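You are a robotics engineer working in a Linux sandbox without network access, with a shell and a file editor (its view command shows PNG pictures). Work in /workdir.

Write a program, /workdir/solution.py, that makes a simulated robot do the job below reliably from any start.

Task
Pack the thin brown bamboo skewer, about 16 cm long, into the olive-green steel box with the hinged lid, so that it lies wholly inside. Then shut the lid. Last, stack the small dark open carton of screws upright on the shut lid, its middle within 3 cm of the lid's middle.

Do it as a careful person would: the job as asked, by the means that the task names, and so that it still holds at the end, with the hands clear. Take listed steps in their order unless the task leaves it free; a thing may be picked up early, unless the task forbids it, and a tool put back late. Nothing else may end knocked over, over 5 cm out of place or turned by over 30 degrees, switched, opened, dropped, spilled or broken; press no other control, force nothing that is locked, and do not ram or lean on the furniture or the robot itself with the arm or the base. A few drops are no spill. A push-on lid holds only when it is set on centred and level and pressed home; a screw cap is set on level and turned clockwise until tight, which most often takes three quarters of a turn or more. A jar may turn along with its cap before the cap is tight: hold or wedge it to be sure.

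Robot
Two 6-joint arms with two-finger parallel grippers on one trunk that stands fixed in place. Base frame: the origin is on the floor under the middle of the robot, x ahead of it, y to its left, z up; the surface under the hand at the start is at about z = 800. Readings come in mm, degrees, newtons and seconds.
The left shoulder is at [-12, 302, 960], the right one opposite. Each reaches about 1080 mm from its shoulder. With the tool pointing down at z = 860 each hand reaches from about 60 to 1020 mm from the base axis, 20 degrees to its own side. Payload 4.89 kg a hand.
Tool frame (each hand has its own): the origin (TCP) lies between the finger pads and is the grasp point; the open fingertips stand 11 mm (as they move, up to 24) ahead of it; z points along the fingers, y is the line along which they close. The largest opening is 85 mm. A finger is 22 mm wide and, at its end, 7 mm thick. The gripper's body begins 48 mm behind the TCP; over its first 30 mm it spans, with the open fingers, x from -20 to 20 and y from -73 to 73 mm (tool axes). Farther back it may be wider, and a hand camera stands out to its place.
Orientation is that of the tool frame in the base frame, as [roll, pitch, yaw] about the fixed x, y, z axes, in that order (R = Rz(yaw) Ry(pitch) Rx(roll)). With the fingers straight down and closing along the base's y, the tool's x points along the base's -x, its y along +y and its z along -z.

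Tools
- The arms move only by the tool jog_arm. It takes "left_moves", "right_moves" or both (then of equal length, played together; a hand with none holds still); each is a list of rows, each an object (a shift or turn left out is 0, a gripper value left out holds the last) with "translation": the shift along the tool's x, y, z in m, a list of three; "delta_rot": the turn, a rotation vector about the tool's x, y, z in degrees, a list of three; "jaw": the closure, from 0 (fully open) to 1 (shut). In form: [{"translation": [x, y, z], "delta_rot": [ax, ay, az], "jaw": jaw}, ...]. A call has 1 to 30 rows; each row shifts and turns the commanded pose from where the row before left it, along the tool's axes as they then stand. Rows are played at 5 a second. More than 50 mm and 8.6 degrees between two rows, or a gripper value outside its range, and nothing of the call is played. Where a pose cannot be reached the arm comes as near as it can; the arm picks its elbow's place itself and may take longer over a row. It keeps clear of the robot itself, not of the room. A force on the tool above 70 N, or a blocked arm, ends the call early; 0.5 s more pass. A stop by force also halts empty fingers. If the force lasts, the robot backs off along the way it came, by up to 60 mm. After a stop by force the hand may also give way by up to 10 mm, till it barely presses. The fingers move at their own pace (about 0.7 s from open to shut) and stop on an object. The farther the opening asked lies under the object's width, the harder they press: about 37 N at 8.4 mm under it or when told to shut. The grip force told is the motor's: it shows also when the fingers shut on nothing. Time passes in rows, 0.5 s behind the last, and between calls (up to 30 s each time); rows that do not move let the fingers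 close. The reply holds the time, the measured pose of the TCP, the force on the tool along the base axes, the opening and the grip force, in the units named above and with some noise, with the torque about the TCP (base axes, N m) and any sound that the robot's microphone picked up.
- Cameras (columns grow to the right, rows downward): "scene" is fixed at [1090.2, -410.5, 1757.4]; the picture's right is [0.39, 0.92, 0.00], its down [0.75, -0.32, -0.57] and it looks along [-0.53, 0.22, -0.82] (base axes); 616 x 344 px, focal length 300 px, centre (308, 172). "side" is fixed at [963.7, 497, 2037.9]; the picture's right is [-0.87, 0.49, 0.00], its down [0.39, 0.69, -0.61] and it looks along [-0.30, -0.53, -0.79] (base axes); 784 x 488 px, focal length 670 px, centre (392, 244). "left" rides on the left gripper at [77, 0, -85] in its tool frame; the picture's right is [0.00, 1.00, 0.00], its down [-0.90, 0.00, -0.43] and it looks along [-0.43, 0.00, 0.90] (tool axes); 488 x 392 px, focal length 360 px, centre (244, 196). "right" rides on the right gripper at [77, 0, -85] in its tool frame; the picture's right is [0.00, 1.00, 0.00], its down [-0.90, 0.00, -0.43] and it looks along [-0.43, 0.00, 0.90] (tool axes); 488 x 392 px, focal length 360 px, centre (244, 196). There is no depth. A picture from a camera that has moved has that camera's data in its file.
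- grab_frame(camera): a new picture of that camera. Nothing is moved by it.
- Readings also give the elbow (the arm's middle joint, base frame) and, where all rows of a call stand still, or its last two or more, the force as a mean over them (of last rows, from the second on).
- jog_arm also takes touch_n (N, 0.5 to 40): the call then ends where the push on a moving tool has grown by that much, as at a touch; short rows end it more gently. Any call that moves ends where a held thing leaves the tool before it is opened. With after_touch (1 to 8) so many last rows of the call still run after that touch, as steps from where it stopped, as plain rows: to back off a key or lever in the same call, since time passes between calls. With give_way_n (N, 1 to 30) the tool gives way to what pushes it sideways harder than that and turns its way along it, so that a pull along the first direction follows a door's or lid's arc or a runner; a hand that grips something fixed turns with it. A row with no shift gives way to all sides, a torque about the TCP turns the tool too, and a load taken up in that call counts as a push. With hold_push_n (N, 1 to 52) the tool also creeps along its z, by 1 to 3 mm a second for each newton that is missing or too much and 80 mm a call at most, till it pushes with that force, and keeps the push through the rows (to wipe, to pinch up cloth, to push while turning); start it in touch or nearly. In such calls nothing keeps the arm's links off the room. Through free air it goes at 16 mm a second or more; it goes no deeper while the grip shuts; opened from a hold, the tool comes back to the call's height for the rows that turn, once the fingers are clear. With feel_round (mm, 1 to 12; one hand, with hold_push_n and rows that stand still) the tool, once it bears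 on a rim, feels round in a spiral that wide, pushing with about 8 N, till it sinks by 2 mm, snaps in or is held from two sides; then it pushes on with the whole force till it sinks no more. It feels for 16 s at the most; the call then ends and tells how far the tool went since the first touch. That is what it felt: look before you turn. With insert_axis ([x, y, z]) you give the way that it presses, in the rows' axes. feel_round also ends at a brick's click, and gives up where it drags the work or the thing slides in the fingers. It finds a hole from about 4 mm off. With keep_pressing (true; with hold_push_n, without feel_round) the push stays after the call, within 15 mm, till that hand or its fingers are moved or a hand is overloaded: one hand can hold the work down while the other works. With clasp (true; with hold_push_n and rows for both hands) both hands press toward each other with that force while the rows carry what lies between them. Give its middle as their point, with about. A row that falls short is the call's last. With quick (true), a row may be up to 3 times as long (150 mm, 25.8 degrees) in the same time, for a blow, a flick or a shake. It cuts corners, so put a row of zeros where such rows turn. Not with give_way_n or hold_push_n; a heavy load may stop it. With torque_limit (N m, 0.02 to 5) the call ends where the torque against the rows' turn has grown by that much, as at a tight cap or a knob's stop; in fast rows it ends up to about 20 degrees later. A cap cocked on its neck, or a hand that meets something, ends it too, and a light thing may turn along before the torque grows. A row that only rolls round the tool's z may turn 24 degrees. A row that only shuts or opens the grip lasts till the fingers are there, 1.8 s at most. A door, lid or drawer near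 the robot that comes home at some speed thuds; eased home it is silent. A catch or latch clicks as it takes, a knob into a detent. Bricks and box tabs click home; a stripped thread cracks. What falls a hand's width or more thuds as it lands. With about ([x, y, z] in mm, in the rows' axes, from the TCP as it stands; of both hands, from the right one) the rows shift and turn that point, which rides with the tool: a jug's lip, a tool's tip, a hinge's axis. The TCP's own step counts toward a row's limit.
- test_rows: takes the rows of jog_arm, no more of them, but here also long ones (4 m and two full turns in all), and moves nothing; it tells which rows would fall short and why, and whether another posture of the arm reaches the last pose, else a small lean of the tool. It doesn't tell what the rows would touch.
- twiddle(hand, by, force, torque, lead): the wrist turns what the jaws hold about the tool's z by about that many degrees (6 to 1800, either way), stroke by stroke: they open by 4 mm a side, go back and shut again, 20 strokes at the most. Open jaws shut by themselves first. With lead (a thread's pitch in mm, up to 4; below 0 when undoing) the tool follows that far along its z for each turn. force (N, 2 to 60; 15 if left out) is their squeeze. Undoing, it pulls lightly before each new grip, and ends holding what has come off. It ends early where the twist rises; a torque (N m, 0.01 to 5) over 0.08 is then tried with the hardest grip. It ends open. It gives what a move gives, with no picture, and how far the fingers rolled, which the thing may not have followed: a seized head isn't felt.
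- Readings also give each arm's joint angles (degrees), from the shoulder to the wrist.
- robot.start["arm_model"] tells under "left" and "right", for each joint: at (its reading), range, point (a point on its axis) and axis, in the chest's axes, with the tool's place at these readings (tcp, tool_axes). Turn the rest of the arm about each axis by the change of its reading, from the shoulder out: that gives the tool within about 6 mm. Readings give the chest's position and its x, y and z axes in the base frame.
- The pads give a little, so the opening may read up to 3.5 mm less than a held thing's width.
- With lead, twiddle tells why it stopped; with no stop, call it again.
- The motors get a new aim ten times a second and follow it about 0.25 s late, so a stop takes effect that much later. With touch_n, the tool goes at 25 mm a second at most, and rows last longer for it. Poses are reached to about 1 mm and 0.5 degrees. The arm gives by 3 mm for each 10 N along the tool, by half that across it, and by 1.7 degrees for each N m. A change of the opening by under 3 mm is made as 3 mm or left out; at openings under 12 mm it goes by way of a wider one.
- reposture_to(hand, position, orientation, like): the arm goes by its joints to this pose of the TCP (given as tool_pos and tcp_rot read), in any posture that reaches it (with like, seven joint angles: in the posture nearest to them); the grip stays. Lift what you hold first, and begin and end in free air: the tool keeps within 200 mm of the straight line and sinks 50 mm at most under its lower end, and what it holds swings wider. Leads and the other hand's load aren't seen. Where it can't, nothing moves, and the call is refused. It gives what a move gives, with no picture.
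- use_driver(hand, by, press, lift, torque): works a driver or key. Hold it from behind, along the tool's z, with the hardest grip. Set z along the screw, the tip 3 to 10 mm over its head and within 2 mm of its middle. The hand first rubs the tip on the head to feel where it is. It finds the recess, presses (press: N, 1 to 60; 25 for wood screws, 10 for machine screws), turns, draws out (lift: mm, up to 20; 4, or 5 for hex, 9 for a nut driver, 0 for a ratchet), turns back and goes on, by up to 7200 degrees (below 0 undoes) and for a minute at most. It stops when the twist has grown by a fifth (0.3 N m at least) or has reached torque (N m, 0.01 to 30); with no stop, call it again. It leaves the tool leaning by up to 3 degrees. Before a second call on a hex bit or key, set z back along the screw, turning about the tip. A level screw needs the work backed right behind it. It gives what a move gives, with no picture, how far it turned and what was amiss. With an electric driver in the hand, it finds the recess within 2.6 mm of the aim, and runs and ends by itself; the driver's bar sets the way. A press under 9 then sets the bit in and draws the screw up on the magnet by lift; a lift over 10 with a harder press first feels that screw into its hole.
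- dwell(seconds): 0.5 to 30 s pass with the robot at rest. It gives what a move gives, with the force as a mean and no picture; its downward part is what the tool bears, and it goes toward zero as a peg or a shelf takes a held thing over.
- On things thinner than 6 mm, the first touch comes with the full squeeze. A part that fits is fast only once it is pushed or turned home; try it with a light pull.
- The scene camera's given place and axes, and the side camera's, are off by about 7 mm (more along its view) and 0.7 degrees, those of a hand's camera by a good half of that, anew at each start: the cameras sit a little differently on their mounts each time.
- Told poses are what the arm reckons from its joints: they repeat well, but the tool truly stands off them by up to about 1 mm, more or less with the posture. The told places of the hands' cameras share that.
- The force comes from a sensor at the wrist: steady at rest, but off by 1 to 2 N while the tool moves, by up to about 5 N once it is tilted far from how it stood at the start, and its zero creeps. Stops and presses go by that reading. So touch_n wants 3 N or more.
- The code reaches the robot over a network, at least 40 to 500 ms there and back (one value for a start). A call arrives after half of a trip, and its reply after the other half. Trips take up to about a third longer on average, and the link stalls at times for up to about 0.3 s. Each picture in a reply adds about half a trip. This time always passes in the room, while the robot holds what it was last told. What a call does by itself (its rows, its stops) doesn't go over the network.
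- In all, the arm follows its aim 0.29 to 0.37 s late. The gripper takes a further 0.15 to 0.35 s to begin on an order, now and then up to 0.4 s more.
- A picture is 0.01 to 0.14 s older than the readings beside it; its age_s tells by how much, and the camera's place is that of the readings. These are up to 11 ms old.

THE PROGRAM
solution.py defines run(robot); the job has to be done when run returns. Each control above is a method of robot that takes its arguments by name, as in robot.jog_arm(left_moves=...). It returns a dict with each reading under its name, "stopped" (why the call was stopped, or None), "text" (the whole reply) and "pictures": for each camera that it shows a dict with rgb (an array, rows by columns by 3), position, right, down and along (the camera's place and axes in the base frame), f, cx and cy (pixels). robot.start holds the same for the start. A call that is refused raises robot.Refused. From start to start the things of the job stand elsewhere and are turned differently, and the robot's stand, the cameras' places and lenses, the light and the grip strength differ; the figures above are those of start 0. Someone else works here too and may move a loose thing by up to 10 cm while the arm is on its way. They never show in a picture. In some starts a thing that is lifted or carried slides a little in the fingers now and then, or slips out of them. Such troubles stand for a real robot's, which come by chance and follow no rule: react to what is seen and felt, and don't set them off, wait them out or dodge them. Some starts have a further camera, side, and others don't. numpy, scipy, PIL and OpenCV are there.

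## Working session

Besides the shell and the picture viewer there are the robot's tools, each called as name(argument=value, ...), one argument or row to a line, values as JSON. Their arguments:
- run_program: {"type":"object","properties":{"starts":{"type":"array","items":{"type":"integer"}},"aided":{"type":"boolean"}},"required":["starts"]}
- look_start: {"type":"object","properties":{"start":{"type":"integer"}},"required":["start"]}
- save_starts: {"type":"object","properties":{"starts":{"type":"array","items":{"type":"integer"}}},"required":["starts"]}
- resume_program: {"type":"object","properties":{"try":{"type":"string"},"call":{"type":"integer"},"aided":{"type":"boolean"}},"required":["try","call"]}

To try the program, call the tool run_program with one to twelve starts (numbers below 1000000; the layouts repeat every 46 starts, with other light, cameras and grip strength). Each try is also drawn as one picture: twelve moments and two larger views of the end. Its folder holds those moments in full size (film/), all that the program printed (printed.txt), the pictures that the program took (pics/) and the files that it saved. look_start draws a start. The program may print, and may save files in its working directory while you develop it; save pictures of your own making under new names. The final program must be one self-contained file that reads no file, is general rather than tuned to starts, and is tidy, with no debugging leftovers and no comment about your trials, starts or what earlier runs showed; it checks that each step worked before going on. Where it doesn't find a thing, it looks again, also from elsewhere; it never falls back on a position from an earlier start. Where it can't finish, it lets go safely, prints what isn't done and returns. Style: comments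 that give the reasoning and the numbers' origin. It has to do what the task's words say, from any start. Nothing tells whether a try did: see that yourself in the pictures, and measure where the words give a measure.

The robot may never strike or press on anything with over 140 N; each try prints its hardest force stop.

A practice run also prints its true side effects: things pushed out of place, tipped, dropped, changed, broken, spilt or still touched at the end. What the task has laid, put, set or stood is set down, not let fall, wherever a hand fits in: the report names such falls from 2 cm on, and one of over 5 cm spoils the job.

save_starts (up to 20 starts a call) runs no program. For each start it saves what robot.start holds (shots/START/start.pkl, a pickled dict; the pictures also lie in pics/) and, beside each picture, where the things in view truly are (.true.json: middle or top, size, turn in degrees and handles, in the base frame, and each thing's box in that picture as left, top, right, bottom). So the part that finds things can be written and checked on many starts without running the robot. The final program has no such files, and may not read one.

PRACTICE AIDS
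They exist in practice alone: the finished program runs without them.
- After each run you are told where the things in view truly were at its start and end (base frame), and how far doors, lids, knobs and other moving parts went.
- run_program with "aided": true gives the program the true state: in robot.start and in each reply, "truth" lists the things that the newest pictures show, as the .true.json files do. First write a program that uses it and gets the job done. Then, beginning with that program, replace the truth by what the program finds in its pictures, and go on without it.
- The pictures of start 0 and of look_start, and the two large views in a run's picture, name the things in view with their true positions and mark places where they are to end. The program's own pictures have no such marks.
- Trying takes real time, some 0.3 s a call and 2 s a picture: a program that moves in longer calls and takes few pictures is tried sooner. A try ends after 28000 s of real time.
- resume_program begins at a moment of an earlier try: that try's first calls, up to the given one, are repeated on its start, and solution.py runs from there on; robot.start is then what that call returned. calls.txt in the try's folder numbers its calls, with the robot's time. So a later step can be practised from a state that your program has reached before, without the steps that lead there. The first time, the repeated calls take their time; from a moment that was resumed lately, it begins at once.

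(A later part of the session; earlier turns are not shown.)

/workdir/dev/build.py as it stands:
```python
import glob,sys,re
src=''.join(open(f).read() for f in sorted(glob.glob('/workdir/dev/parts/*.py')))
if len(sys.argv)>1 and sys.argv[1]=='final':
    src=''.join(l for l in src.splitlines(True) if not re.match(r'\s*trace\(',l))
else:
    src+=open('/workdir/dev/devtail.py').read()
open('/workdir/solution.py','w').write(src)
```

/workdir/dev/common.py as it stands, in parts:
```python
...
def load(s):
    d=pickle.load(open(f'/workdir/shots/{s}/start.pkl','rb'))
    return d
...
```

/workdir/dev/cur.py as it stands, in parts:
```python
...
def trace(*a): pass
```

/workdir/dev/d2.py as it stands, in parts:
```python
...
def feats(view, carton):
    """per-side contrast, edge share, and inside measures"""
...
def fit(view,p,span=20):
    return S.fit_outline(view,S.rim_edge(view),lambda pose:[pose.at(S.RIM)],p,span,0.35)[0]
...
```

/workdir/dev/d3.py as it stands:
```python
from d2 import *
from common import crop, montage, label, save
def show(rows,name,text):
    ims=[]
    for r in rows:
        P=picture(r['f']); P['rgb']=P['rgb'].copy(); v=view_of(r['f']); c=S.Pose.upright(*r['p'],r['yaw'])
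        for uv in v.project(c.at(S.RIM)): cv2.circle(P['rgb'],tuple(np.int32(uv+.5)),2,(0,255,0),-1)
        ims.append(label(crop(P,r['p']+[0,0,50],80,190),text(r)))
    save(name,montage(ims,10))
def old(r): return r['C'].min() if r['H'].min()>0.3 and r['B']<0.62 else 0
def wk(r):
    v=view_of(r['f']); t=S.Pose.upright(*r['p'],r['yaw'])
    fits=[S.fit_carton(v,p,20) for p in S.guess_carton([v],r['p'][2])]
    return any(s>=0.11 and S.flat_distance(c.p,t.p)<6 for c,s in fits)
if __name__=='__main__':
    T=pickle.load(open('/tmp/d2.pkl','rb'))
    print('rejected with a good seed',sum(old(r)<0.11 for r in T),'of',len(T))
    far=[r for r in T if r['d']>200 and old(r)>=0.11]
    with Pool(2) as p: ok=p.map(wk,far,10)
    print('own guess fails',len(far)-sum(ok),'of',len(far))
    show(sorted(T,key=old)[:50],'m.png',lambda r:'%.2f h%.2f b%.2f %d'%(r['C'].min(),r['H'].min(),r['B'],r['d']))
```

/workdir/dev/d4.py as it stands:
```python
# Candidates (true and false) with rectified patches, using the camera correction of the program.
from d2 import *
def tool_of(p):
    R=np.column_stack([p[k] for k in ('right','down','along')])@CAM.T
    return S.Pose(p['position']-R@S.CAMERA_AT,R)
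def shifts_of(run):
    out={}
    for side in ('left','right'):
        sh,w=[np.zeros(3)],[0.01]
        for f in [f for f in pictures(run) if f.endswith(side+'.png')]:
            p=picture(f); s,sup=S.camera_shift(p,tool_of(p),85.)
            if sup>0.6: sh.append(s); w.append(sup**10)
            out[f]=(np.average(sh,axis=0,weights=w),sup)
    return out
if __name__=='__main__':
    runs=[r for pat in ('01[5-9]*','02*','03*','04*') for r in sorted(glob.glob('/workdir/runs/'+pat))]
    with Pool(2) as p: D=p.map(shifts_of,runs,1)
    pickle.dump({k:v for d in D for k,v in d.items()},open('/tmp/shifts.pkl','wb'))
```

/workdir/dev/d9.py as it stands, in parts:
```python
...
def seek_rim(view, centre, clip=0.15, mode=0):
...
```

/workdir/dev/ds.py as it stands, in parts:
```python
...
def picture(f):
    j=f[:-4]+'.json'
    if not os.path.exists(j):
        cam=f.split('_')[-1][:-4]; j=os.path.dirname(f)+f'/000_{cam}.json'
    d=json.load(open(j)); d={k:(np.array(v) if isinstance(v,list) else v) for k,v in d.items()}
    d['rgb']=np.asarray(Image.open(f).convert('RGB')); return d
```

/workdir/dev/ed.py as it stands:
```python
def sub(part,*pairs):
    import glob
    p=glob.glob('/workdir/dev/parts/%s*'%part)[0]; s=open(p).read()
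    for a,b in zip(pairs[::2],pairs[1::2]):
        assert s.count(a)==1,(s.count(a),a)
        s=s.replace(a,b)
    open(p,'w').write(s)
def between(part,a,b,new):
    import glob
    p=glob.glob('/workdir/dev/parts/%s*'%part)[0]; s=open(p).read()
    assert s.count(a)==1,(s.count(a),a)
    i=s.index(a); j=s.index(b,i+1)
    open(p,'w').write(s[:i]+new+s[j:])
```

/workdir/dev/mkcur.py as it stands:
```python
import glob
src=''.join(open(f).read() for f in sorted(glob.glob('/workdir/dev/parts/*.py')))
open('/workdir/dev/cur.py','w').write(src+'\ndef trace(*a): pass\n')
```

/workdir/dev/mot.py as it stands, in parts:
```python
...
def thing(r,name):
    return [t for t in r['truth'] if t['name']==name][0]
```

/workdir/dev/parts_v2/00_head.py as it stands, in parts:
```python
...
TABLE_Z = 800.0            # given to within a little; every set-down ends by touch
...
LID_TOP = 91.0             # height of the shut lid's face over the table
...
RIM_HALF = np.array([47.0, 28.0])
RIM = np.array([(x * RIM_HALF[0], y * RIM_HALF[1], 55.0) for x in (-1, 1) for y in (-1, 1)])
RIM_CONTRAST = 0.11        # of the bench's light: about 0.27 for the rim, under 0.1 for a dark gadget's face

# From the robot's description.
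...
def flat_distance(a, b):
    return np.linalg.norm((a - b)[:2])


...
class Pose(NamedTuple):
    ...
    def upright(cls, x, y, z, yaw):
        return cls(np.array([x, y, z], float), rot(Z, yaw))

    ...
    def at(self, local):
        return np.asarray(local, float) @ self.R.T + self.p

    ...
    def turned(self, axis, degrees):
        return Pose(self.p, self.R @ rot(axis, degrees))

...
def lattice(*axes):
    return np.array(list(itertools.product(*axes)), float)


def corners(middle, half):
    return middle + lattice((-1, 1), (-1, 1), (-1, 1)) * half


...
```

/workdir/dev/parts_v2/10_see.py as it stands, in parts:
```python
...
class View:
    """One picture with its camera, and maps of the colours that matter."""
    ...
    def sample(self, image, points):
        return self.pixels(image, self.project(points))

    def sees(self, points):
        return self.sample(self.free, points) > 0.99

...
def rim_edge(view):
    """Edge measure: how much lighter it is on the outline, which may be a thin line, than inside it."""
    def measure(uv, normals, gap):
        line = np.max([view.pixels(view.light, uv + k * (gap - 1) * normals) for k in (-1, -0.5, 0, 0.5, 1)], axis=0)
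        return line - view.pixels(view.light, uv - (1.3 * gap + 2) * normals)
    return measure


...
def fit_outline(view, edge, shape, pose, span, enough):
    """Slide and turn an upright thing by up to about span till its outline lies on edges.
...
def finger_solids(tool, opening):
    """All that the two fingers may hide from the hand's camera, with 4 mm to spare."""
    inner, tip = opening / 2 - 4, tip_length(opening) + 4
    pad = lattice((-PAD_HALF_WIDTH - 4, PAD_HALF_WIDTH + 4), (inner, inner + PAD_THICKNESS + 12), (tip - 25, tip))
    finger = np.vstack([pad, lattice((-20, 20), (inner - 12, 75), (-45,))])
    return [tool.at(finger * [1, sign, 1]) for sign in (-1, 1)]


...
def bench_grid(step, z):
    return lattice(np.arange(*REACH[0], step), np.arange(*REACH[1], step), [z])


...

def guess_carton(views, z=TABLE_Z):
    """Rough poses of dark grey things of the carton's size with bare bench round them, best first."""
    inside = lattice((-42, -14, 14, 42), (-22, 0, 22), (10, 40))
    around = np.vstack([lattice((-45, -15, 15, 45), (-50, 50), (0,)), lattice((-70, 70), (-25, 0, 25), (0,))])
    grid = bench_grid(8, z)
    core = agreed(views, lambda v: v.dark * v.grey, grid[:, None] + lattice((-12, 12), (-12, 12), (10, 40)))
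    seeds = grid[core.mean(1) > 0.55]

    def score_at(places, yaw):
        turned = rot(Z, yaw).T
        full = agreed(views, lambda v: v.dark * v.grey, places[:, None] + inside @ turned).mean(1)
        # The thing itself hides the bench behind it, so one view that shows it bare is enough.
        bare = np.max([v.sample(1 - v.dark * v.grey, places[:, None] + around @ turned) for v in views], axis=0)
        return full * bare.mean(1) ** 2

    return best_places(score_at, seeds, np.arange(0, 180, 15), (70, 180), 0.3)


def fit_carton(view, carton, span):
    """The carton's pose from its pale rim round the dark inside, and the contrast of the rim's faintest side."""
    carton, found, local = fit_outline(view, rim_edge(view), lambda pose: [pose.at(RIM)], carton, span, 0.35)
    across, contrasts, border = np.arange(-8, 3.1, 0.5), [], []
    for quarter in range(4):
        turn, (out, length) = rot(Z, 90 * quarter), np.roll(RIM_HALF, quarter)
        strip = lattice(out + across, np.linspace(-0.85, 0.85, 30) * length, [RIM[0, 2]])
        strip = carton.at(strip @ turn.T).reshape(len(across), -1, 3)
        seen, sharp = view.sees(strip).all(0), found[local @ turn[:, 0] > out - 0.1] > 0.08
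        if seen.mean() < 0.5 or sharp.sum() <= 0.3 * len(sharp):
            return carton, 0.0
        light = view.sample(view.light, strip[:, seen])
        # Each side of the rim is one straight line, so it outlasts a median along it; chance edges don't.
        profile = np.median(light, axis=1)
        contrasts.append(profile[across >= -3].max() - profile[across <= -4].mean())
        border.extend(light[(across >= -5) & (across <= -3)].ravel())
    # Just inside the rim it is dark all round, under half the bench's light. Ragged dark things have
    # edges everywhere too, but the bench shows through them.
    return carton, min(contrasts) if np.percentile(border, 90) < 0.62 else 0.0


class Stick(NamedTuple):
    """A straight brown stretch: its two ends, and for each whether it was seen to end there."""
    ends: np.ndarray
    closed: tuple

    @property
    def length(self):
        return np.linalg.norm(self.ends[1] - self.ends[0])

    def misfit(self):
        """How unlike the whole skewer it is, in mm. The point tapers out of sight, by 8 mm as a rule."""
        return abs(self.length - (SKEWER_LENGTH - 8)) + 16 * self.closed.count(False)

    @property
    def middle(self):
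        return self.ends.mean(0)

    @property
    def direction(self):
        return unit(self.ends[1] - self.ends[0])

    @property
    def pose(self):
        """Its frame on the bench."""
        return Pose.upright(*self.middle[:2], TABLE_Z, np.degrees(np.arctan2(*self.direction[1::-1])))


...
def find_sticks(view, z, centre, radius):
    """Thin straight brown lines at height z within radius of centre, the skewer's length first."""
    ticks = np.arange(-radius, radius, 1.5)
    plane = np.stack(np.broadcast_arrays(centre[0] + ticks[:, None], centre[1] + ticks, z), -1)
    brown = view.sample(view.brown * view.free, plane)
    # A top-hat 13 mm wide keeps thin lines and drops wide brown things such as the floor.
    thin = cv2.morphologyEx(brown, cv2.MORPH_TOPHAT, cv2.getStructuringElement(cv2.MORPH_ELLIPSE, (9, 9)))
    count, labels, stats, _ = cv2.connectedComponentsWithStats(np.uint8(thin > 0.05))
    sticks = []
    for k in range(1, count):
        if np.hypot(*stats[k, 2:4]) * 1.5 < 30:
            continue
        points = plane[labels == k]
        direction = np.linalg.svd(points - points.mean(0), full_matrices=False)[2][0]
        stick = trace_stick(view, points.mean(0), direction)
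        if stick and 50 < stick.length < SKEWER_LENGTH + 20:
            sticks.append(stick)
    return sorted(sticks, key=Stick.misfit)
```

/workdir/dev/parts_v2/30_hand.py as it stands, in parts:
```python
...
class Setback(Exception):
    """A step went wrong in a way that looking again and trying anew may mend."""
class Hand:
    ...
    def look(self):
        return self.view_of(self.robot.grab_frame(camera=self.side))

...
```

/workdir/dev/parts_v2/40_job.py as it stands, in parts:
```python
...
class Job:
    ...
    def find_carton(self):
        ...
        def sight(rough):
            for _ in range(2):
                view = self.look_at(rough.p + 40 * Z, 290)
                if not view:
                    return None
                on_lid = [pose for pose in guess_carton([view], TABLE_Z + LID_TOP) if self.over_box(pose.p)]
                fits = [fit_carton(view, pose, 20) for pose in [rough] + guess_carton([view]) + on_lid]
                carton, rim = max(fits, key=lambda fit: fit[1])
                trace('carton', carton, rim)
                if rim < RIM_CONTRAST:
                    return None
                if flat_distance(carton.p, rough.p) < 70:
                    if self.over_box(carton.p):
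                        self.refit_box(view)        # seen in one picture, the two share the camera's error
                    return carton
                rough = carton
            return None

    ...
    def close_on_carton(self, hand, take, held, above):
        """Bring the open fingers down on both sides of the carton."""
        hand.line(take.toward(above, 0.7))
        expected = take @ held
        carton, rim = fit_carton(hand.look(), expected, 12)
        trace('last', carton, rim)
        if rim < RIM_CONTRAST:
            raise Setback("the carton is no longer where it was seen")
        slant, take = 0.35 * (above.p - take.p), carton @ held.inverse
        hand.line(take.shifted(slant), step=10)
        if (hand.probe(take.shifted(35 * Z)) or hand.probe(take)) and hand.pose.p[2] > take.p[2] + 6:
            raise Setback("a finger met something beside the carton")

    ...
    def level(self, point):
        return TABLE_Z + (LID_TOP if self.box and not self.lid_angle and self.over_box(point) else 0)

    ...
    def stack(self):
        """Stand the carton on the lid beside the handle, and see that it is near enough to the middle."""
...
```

```bash
cd /workdir/dev && cat > /tmp/e1.py <<'E'
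import sys; sys.path.insert(0,'/workdir/dev')
from ed import *
sub('00',"RIM_CONTRAST = 0.11        # of the bench's light: about 0.27 for the rim, under 0.1 for a dark gadget's face\n",
"""RIM_SUPPORT = 0.83         # share of its outline on an edge: about 0.97 for the rim, under 0.8 on dark gadgets
INSIDE_LIGHT = 0.62        # just inside the rim it is dark all round, at about half the bench's light or less
""")
sub('10',"def guess_carton(views, z=TABLE_Z):","def guess_carton(views):","    grid = bench_grid(8, z)\n","    grid = bench_grid(8, TABLE_Z)\n")
between('10',"def fit_carton(view, carton, span):","class Stick(NamedTuple):",'''def seek_rim(view, rough):
    """The pose on rough's level and within 140 mm of it at which most of a rim shows round a dark inside.

    Every place and turn is tried, since the carton's dark shape runs together with shadows and the box.
    """
    size, reach, options = 200, 140, []
    ticks = np.arange(-size, size + 1.0)
    plan = view.sample(view.light, rough.at(level_grid(ticks, RIM[0, 2])))      # from above, a pixel for a mm
    for yaw in range(-90, 90, 3):
        light = cv2.warpAffine(plan, cv2.getRotationMatrix2D((size, size), -yaw, 1), plan.shape)
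        line, score = cv2.dilate(light, np.ones((3, 3))), 0
        for axis, sign in itertools.product((0, 1), (-1, 1)):
            inside = np.roll(light, 4 * sign, axis)
            step = np.clip(line - inside, 0, 0.2) * (inside < INSIDE_LIGHT)     # a strong side makes up for no other
            side = cv2.blur(step, np.roll((int(1.8 * RIM_HALF[1 - axis]) | 1, 1), axis))
            score += np.roll(side, -sign * int(RIM_HALF[axis]), axis)
        score = score[size - reach:size + reach, size - reach:size + reach]
        place = np.array(np.unravel_index(score.argmax(), score.shape)) - reach
        options.append((score.max(), rough.turned(Z, yaw) @ Pose.upright(*place, 0, 0)))
    return max(options, key=lambda option: option[0])[1]


def fit_carton(view, rough):
    """The carton's pose near rough, and the share of its pale rim that shows; 0 if it is some other thing."""
    carton, found, _ = fit_outline(view, rim_edge(view), lambda pose: [pose.at(RIM)], seek_rim(view, rough), 8, 0.35)
    across, border = np.arange(-8, 3.1, 0.5), []
    for quarter in range(4):
        out, length = np.roll(RIM_HALF, quarter)
        strip = lattice(out + across, np.linspace(-0.85, 0.85, 30) * length, [RIM[0, 2]])
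        strip = carton.turned(Z, 90 * quarter).at(strip).reshape(len(across), -1, 3)
        seen = view.sees(strip).all(0)
        if seen.mean() < 0.5:
            return carton, 0.0
        light = view.sample(view.light, strip[:, seen])
        # Each side of the rim is one straight line, so it outlasts a median along it; chance edges don't.
        # It is some 0.27 of the bench's light over the inside, and a third of that at the worst.
        profile = np.median(light, axis=1)
        if profile[across >= -3].max() - profile[across <= -4].mean() < 0.075:
            return carton, 0.0
        border.extend(light[(across >= -5) & (across <= -3)].ravel())
    # Ragged dark things have edges everywhere too, but the bench shows through them.
    return carton, np.mean(found > 0.08) if np.percentile(border, 90) < INSIDE_LIGHT else 0.0


''')
sub('10',"""    ticks = np.arange(-radius, radius, 1.5)
    plane = np.stack(np.broadcast_arrays(centre[0] + ticks[:, None], centre[1] + ticks, z), -1)
""","""    plane = level_grid(np.arange(-radius, radius, 1.5), z) + [*centre[:2], 0]
""")
sub('00',"def corners(middle, half):",'''def level_grid(ticks, z):
    """A square of points at height z: an array x by y by 3."""
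    return np.stack(np.broadcast_arrays(ticks[:, None], ticks, z), -1)


def corners(middle, half):''')
between('40',"                on_lid = [pose for","                if flat_distance(carton.p, rough.p) < 70:",'''                fits = [fit_carton(view, Pose.upright(*rough.p[:2], z, 0)) for z in (TABLE_Z, TABLE_Z + LID_TOP)]
                carton, support = max(fits, key=lambda fit: fit[1])
                trace('carton', carton, support)
                if support < RIM_SUPPORT or abs(carton.p[2] - self.level(carton.p)) > 1:
                    return None
''')
between('40',"        carton, rim = fit_carton(hand.look(), expected, 12)",'            raise Setback("the carton is no longer','''        carton, support = fit_carton(hand.look(), expected)
        trace('last', carton, support)
        if support < RIM_SUPPORT or np.abs(carton.at(RIM) - expected.at(RIM)).max() > 20:
''')
E
python3 /tmp/e1.py && python3 mkcur.py && cat > d10.py <<'E'
# the new finder on every downward hand picture, on both levels
from c1 import *
from d4 import tool_of
SH=pickle.load(open('/tmp/shifts.pkl','rb'))
def cview(f):
    p=picture(f); t=tool_of(p)
    return S.View(p,t.R@SH[f][0],S.finger_solids(t,85))
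def w(f):
    v=cview(f)
    if v.camera.p[2]<980 or v.camera.R[2,2]>-0.5: return []
    ray=v.camera.R[:,2]; c=v.camera.p+ray*(840-v.camera.p[2])/ray[2]; out=[]
    for z in (800.,891.):
        p,s=S.fit_carton(v,S.Pose.upright(*c[:2],z,0))
        out.append(dict(f=f,p=p.p,yaw=p.yaw,s=s,d=np.linalg.norm(p.p+[0,0,40]-v.camera.p),look=np.linalg.norm(c-v.camera.p)))
    return out
if __name__=='__main__':
    cv2.setNumThreads(1)
    fs=[f for f in SH if SH[f][1]>0.6]; print(len(fs))
    with Pool(2) as p: R=[r for r in p.map(w,fs,10) if r]
    pickle.dump(R,open('/tmp/d10.pkl','wb')); print(len(R))
E
time OMP_NUM_THREADS=1 OPENBLAS_NUM_THREADS=1 timeout 570 python3 d10.py
```

```text
2603
2321
real	6m31.160s
user	12m36.304s
sys	0m16.755s
```

```bash
cd /workdir/dev && cat > d11.py <<'E'
from d3 import show, pickle, np, S
R=pickle.load(open('/tmp/d10.pkl','rb'))
B=[max(r,key=lambda x:x['s']) for r in R]
s=np.array([b['s'] for b in B])
print(np.histogram(s,[0,.01,.6,.65,.7,.75,.78,.8,.83,.86,.88,.9,.95,1.01]))
mid=sorted([b for b in B if 0<b['s']<0.895],key=lambda b:-b['s']); print(len(mid))
show(mid[:100],'m.png',lambda r:'%.2f z%d d%d'%(r['s'],r['p'][2],r['d']))
# accepted far from where the carton ever stands
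for b in B:
    if b['s']>=.83 and not (330<b['p'][0]<720 and -480<b['p'][1]<620): print(b)
# wrong level coming close
print(sorted([round(min(x['s'] for x in r),2) for r in R if max(x['s'] for x in r)>=.83])[-15:])
E
python3 d11.py
```

```text
(array([1504,    4,    4,    9,    4,    5,    5,   25,   25,   18,   48,
        186,  484]), array([0.  , 0.01, 0.6 , 0.65, 0.7 , 0.75, 0.78, 0.8 , 0.83, 0.86, 0.88,
       0.9 , 0.95, 1.01]))
135
{'f': '/workdir/runs/016_start18/pics/000_left.png', 'p': array([749.60930027, 624.20694011, 891.        ]), 'yaw': np.float64(-8.861738798063064), 's': np.float64(0.9736842105263158), 'd': np.float64(506.6690873603017), 'look': np.float64(527.0714226228564)}
{'f': '/workdir/runs/018_start45/pics/000_left.png', 'p': array([736.97194272, 624.62988671, 891.        ]), 'yaw': np.float64(-9.553044807747746), 's': np.float64(0.9714285714285714), 'd': np.float64(536.6117485419932), 'look': np.float64(531.6957092369157)}
{'f': '/workdir/runs/037_start124/pics/000_left.png', 'p': array([743.24593651, 665.72029402, 891.        ]), 'yaw': np.float64(-10.591172900638156), 's': np.float64(0.967741935483871), 'd': np.float64(574.3731902172805), 'look': np.float64(548.9878070065948)}
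[np.float64(0.75), np.float64(0.76), np.float64(0.76), np.float64(0.76), np.float64(0.76), np.float64(0.76), np.float64(0.78), np.float64(0.78), np.float64(0.78), np.float64(0.8), np.float64(0.81), np.float64(0.89), np.float64(0.9), np.float64(0.92), np.float64(0.94)]
```

View /workdir/out/m.png

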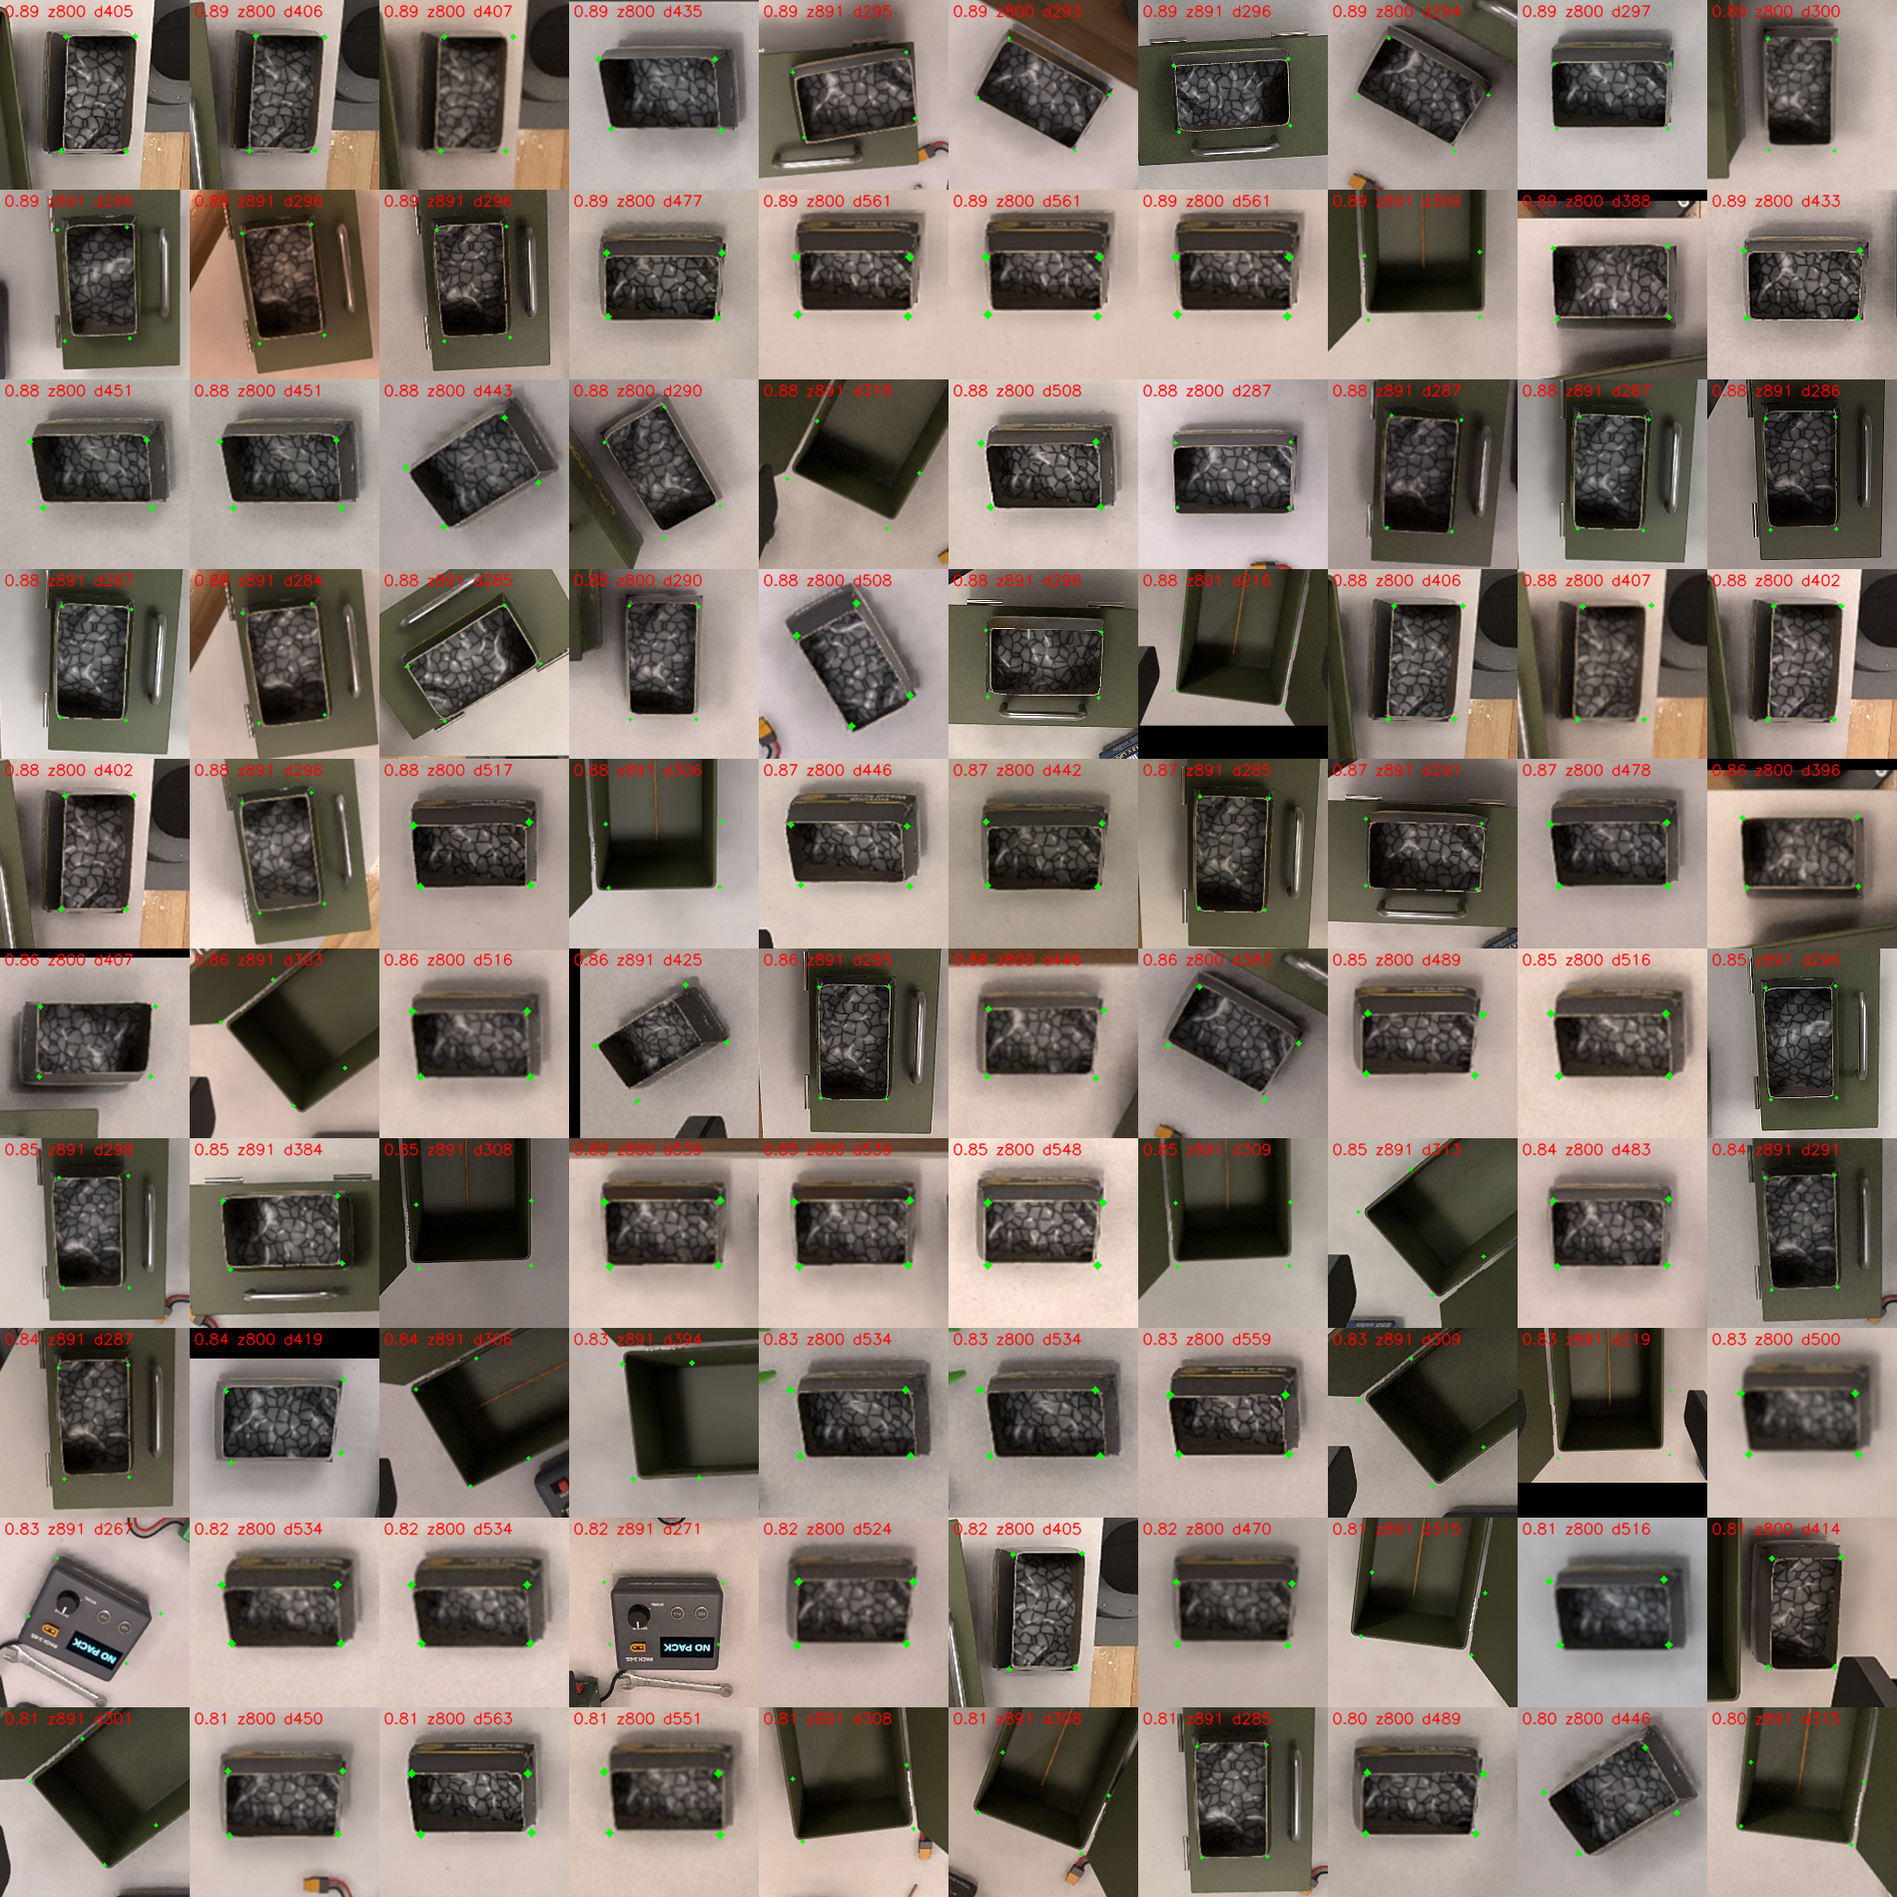

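```bash
cd /workdir/dev && cat > d12.py <<'E'
from d10 import *
from d3 import show
from d2 import feats
R=pickle.load(open('/tmp/d10.pkl','rb'))
def g(rr):
    rr=[r for r in rr if r['s']>0]
    if not rr: return []
    v=cview(rr[0]['f'])
    for r in rr:
        c=S.Pose.upright(*r['p'],r['yaw']); pts=c.at(S.lattice(np.arange(-40,41,2),np.arange(-22,23,2),[55]))
        ok=v.sees(pts); r['grey']=v.sample(v.grey,pts)[ok].mean(); r['olive']=v.sample(v.olive,pts)[ok].mean()
        L=v.sample(v.light,c.at(S.level_grid(np.arange(-40,41.),55)))[:,18:-18]
        hp=np.abs(L-cv2.GaussianBlur(L,(0,0),2.5)); r['tex']=np.median(hp)
        r['C']=feats(v,c)['C'].min() if feats(v,c) else 0
    return rr
if __name__=='__main__':
    with Pool(2) as p: A=sum(p.map(g,R,20),[])
    pickle.dump(A,open('/tmp/d12.pkl','wb'))
    print(np.histogram([r['grey'] for r in A],np.arange(0,1.05,.05))[0])
    t=lambda r:'%.2f z%d g%.2f t%.3f'%(r['s'],r['p'][2],r['grey'],r['tex'])
    grey=[r for r in A if r['grey']>0.5 and r['s']>0.7]
    show(sorted([r for r in A if r['grey']<=0.5],key=lambda r:-r['grey'])[:10]+sorted(grey,key=lambda r:r['grey'])[:20]+sorted(grey,key=lambda r:r['tex'])[:30]+sorted([r for r in grey if r['s']<.8],key=lambda r:-r['s'])[:40],'m.png',t)
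E
OMP_NUM_THREADS=1 python3 d12.py
```

```text
[ 42   3   1   0   0   0   0   1   1   0   1   1   1   6  27 155  22  66
 157 367]
```

View /workdir/out/m.png

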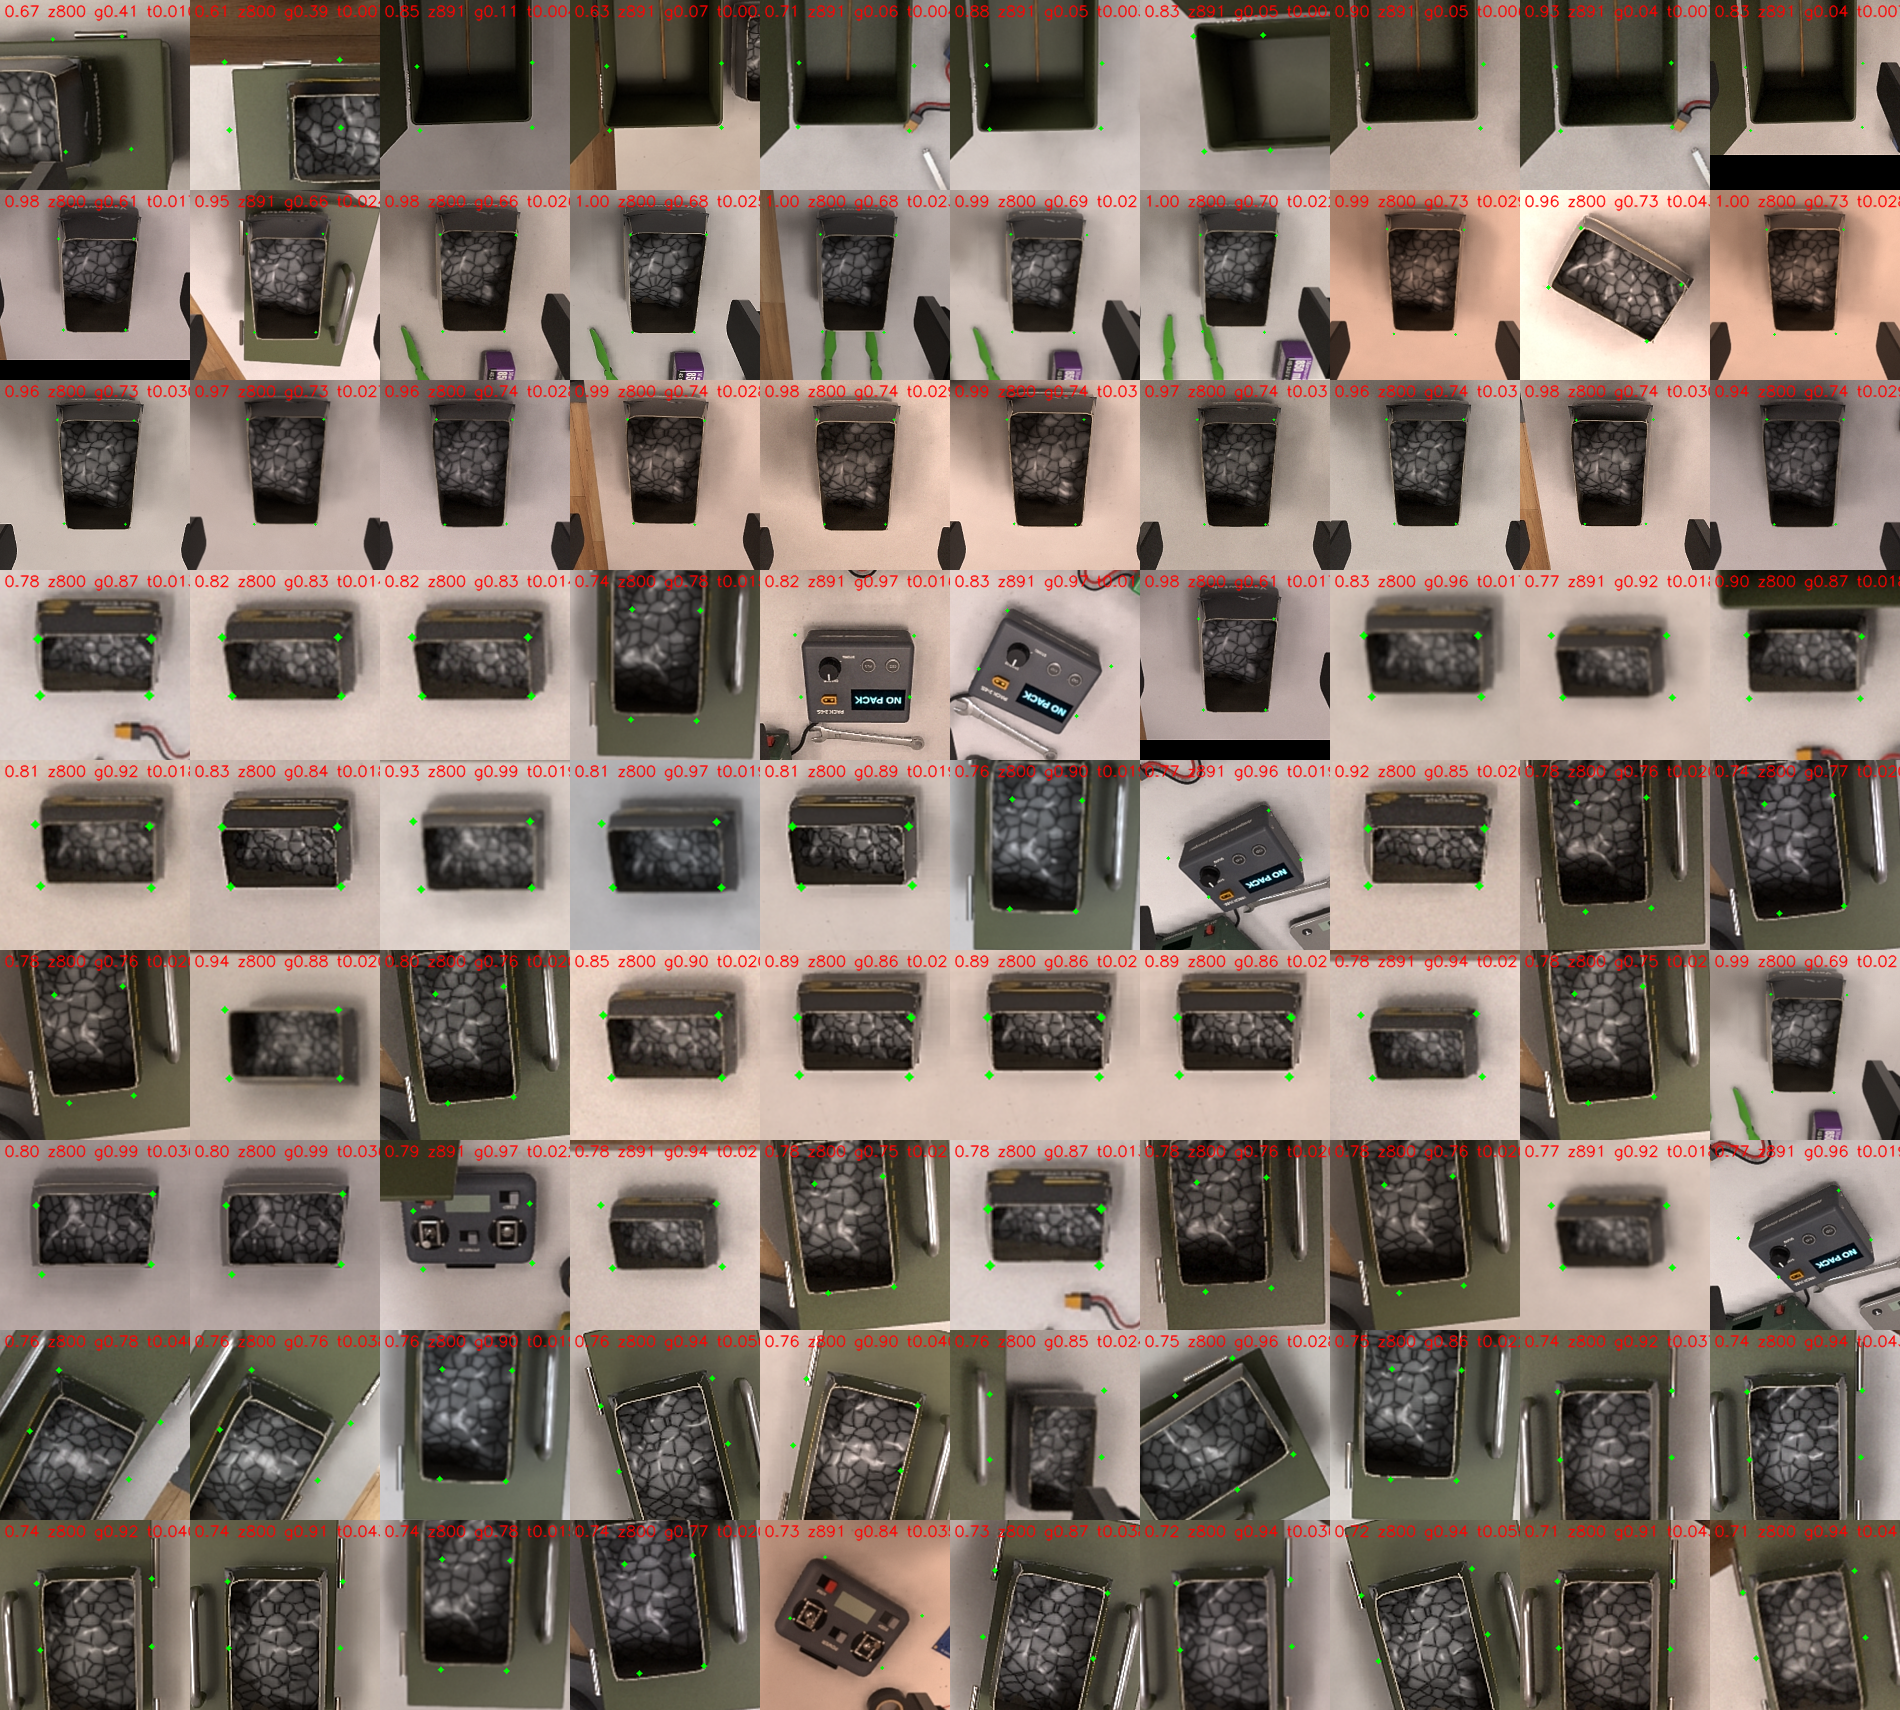

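```bash
cd /workdir/dev && cat > /tmp/e2.py <<'E'
import sys; sys.path.insert(0,'/workdir/dev')
from ed import *
sub('00',"RIM_SUPPORT = 0.83         # share of its outline on an edge: about 0.97 for the rim, under 0.8 on dark gadgets\n",
"RIM_SUPPORT = 0.8          # share of its outline on an edge: nearly all of it, and 3/4 if a side is missed\n")
sub('10',"""    # Ragged dark things have edges everywhere too, but the bench shows through them.
    return carton, np.mean(found > 0.08) if np.percentile(border, 90) < INSIDE_LIGHT else 0.0
""","""    # Ragged dark things have edges everywhere too, but the bench shows through them; the box isn't grey.
    grey = view.sample(view.grey, carton.at(level_grid(np.arange(-22, 23, 2), RIM[0, 2]))).mean()
    return carton, np.mean(found > 0.08) if np.percentile(border, 90) < INSIDE_LIGHT and grey > 0.4 else 0.0
""")
between('40',"                carton, support = max(fits, key=lambda fit: fit[1])","                if flat_distance(carton.p, rough.p) < 70:",'''                # It can stand on the lid's level only over the box, and on the bench only beside it.
                carton, support = max(fits, key=lambda fit: fit[1] * self.stands(fit[0]))
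                trace('carton', carton, support)
                if support < RIM_SUPPORT or not self.stands(carton):
                    return None
''')
E
python3 /tmp/e2.py; grep -n "def level" -A3 parts/40_job.py; sed -n 236,262p parts/40_job.py
```

```text
440:    def level(self, point):
441-        return TABLE_Z + (LID_TOP if self.box and not self.lid_angle and self.over_box(point) else 0)
442-
443-    def nudge(self, carton, goals):
    def find_carton(self):
        """The carton's pose, on the bench or on the lid, from a near view of its rim."""
        def sight(rough):
            for _ in range(2):
                view = self.look_at(rough.p + 40 * Z, 290)
                if not view:
                    return None
                fits = [fit_carton(view, Pose.upright(*rough.p[:2], z, 0)) for z in (TABLE_Z, TABLE_Z + LID_TOP)]
                # It can stand on the lid's level only over the box, and on the bench only beside it.
                carton, support = max(fits, key=lambda fit: fit[1] * self.stands(fit[0]))
                trace('carton', carton, support)
                if support < RIM_SUPPORT or not self.stands(carton):
                    return None
                if flat_distance(carton.p, rough.p) < 70:
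                    if self.over_box(carton.p):
                        self.refit_box(view)        # seen in one picture, the two share the camera's error
                    return carton
                rough = carton
            return None

        self.last_seen["carton"] = self.search("carton", self.last_seen.get("carton"), guess_carton, sight)
        return self.last_seen["carton"]

    def over_box(self, points, margin=0.0):
        return np.all(np.abs(self.box.local(points)[..., :2]) < BOX_HALF[:2] - margin)

    def bare_spots(self):
```

```bash
cd /workdir/dev && cat > /tmp/e3.py <<'E'
import sys; sys.path.insert(0,'/workdir/dev')
from ed import *
between('40',"                carton, support = max(fits, key=lambda fit: fit[1] * self","                if flat_distance(carton.p, rough.p) < 70:",'''                trace('carton', fits)
                fits = [(pose, support) for pose, support in fits
                        if support >= RIM_SUPPORT and abs(pose.p[2] - self.level(pose.p)) < 1]
                if not fits:
                    return None
                carton, _ = max(fits, key=lambda fit: fit[1])
''')
E
python3 /tmp/e3.py && python3 mkcur.py && cat > d13.py <<'E'
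from d10 import *
D=[r for r in pickle.load(open('/tmp/d5.pkl','rb')) if r['label']==1 and r['d']<330]
def w(r):
    v=cview(r['f']); t=S.Pose.upright(*r['p'],r['yaw']); rng=np.random.default_rng(int(r['d']*1000))
    near=r['d']<240
    rough=S.Pose.upright(*(t.p+np.r_[rng.uniform(-1,1,2)*(6 if near else 90),0]),r['yaw']+rng.uniform(-1,1)*(5 if near else 180))
    c,s=S.fit_carton(v,rough)
    return near,s,np.linalg.norm(c.p-t.p),abs(np.degrees(np.arcsin(np.sin(np.radians(c.yaw-t.yaw))))),np.abs(c.at(S.RIM)-rough.at(S.RIM)).max(),r['f']
if __name__=='__main__':
    cv2.setNumThreads(1)
    with Pool(2) as p: R=p.map(w,D,10)
    for near in (True,False):
        A=np.array([r[1:5] for r in R if r[0]==near]); print(near,len(A),'support',np.sort(A[:,0])[:8].round(2),'err',np.sort(A[:,1])[-4:].round(1),np.sort(A[:,2])[-4:].round(1),'corner',np.sort(A[:,3])[-3:].round())
    print([r for r in R if r[1]<.82 or r[2]>4])
E
OMP_NUM_THREADS=1 python3 d13.py; python3 build.py final; cd ..; awk 'length>120' solution.py; python3 -m pyflakes solution.py 2>&1 | head; diff dev/final_v2.py solution.py
```

```text
True 169 support [0.95 0.95 0.95 0.96 0.96 0.96 0.96 0.96] err [ 0.1  0.2  0.6 32.3] [0.2 0.2 0.5 0.9] corner [ 9.  9. 39.]
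False 394 support [0.   0.81 0.88 0.88 0.88 0.88 0.88 0.88] err [0.2 0.2 0.2 0.2] [0.3 0.3 0.3 0.4] corner [155. 157. 161.]
[(np.False_, 0.0, np.float64(0.07983288308458501), np.float64(0.1586362649050133), np.float64(40.335616124224316), '/workdir/runs/015_start28/pics/046_left.png'), (np.True_, np.float64(0.9523809523809523), np.float64(32.28451500038028), np.float64(0.5046404588452447), np.float64(39.3037089919961), '/workdir/runs/015_start7/pics/139_left.png'), (np.False_, np.float64(0.8051948051948052), np.float64(0.0631310205468856), np.float64(0.0341130211626056), np.float64(41.63254933328801), '/workdir/runs/045_start42058/pics/084_left.png')]
python3.13: No module named pyflakes
38c38,39
< RIM_CONTRAST = 0.11        # of the bench's light: about 0.27 for the rim, under 0.1 for a dark gadget's face
---
> RIM_SUPPORT = 0.8          # share of its outline on an edge: nearly all of it, and 3/4 if a side is missed
> INSIDE_LIGHT = 0.62        # just inside the rim it is dark all round, at about half the bench's light or less
130a132,136
> def level_grid(ticks, z):
>     """A square of points at height z: an array x by y by 3."""
>     return np.stack(np.broadcast_arrays(ticks[:, None], ticks, z), -1)
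> 
> 
405c411
< def guess_carton(views, z=TABLE_Z):
---
> def guess_carton(views):
409c415
<     grid = bench_grid(8, z)
---
>     grid = bench_grid(8, TABLE_Z)
423,426c429,454
< def fit_carton(view, carton, span):
<     """The carton's pose from its pale rim round the dark inside, and the contrast of the rim's faintest side."""
<     carton, found, local = fit_outline(view, rim_edge(view), lambda pose: [pose.at(RIM)], carton, span, 0.35)
<     across, contrasts, border = np.arange(-8, 3.1, 0.5), [], []
---
> def seek_rim(view, rough):
>     """The pose on rough's level and within 140 mm of it at which most of a rim shows round a dark inside.
> 
>     Every place and turn is tried, since the carton's dark shape runs together with shadows and the box.
>     """
>     size, reach, options = 200, 140, []
>     ticks = np.arange(-size, size + 1.0)
>     plan = view.sample(view.light, rough.at(level_grid(ticks, RIM[0, 2])))      # from above, a pixel for a mm
>     for yaw in range(-90, 90, 3):
>         light = cv2.warpAffine(plan, cv2.getRotationMatrix2D((size, size), -yaw, 1), plan.shape)
>         line, score = cv2.dilate(light, np.ones((3, 3))), 0
>         for axis, sign in itertools.product((0, 1), (-1, 1)):
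>             inside = np.roll(light, 4 * sign, axis)
>             step = np.clip(line - inside, 0, 0.2) * (inside < INSIDE_LIGHT)     # a strong side makes up for no other
>             side = cv2.blur(step, np.roll((int(1.8 * RIM_HALF[1 - axis]) | 1, 1), axis))
>             score += np.roll(side, -sign * int(RIM_HALF[axis]), axis)
>         score = score[size - reach:size + reach, size - reach:size + reach]
>         place = np.array(np.unravel_index(score.argmax(), score.shape)) - reach
>         options.append((score.max(), rough.turned(Z, yaw) @ Pose.upright(*place, 0, 0)))
>     return max(options, key=lambda option: option[0])[1]
> 
> 
> def fit_carton(view, rough):
>     """The carton's pose near rough, and the share of its pale rim that shows; 0 if it is some other thing."""
>     carton, found, _ = fit_outline(view, rim_edge(view), lambda pose: [pose.at(RIM)], seek_rim(view, rough), 8, 0.35)
>     across, border = np.arange(-8, 3.1, 0.5), []
428c456
<         turn, (out, length) = rot(Z, 90 * quarter), np.roll(RIM_HALF, quarter)
---
>         out, length = np.roll(RIM_HALF, quarter)
430,432c458,460
<         strip = carton.at(strip @ turn.T).reshape(len(across), -1, 3)
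<         seen, sharp = view.sees(strip).all(0), found[local @ turn[:, 0] > out - 0.1] > 0.08
<         if seen.mean() < 0.5 or sharp.sum() <= 0.3 * len(sharp):
---
>         strip = carton.turned(Z, 90 * quarter).at(strip).reshape(len(across), -1, 3)
>         seen = view.sees(strip).all(0)
>         if seen.mean() < 0.5:
435a464
>         # It is some 0.27 of the bench's light over the inside, and a third of that at the worst.
437c466,467
<         contrasts.append(profile[across >= -3].max() - profile[across <= -4].mean())
---
>         if profile[across >= -3].max() - profile[across <= -4].mean() < 0.075:
>             return carton, 0.0
439,441c469,471
<     # Just inside the rim it is dark all round, under half the bench's light. Ragged dark things have
<     # edges everywhere too, but the bench shows through them.
<     return carton, min(contrasts) if np.percentile(border, 90) < 0.62 else 0.0
---
>     # Ragged dark things have edges everywhere too, but the bench shows through them; the box isn't grey.
>     grey = view.sample(view.grey, carton.at(level_grid(np.arange(-22, 23, 2), RIM[0, 2]))).mean()
>     return carton, np.mean(found > 0.08) if np.percentile(border, 90) < INSIDE_LIGHT and grey > 0.4 else 0.0
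506,507c536
<     ticks = np.arange(-radius, radius, 1.5)
<     plane = np.stack(np.broadcast_arrays(centre[0] + ticks[:, None], centre[1] + ticks, z), -1)
---
>     plane = level_grid(np.arange(-radius, radius, 1.5), z) + [*centre[:2], 0]
1026,1029c1055,1059
<                 on_lid = [pose for pose in guess_carton([view], TABLE_Z + LID_TOP) if self.over_box(pose.p)]
<                 fits = [fit_carton(view, pose, 20) for pose in [rough] + guess_carton([view]) + on_lid]
<                 carton, rim = max(fits, key=lambda fit: fit[1])
<                 if rim < RIM_CONTRAST:
---
>                 fits = [fit_carton(view, Pose.upright(*rough.p[:2], z, 0)) for z in (TABLE_Z, TABLE_Z + LID_TOP)]
>                 # It can stand on the lid's level only over the box, and on the bench only beside it.
>                 fits = [(pose, support) for pose, support in fits
>                         if support >= RIM_SUPPORT and abs(pose.p[2] - self.level(pose.p)) < 1]
>                 if not fits:
1030a1061
>                 carton, _ = max(fits, key=lambda fit: fit[1])
1165,1166c1196,1197
<         carton, rim = fit_carton(hand.look(), expected, 12)
<         if rim < RIM_CONTRAST:
---
>         carton, support = fit_carton(hand.look(), expected)
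>         if support < RIM_SUPPORT or np.abs(carton.at(RIM) - expected.at(RIM)).max() > 20:
```

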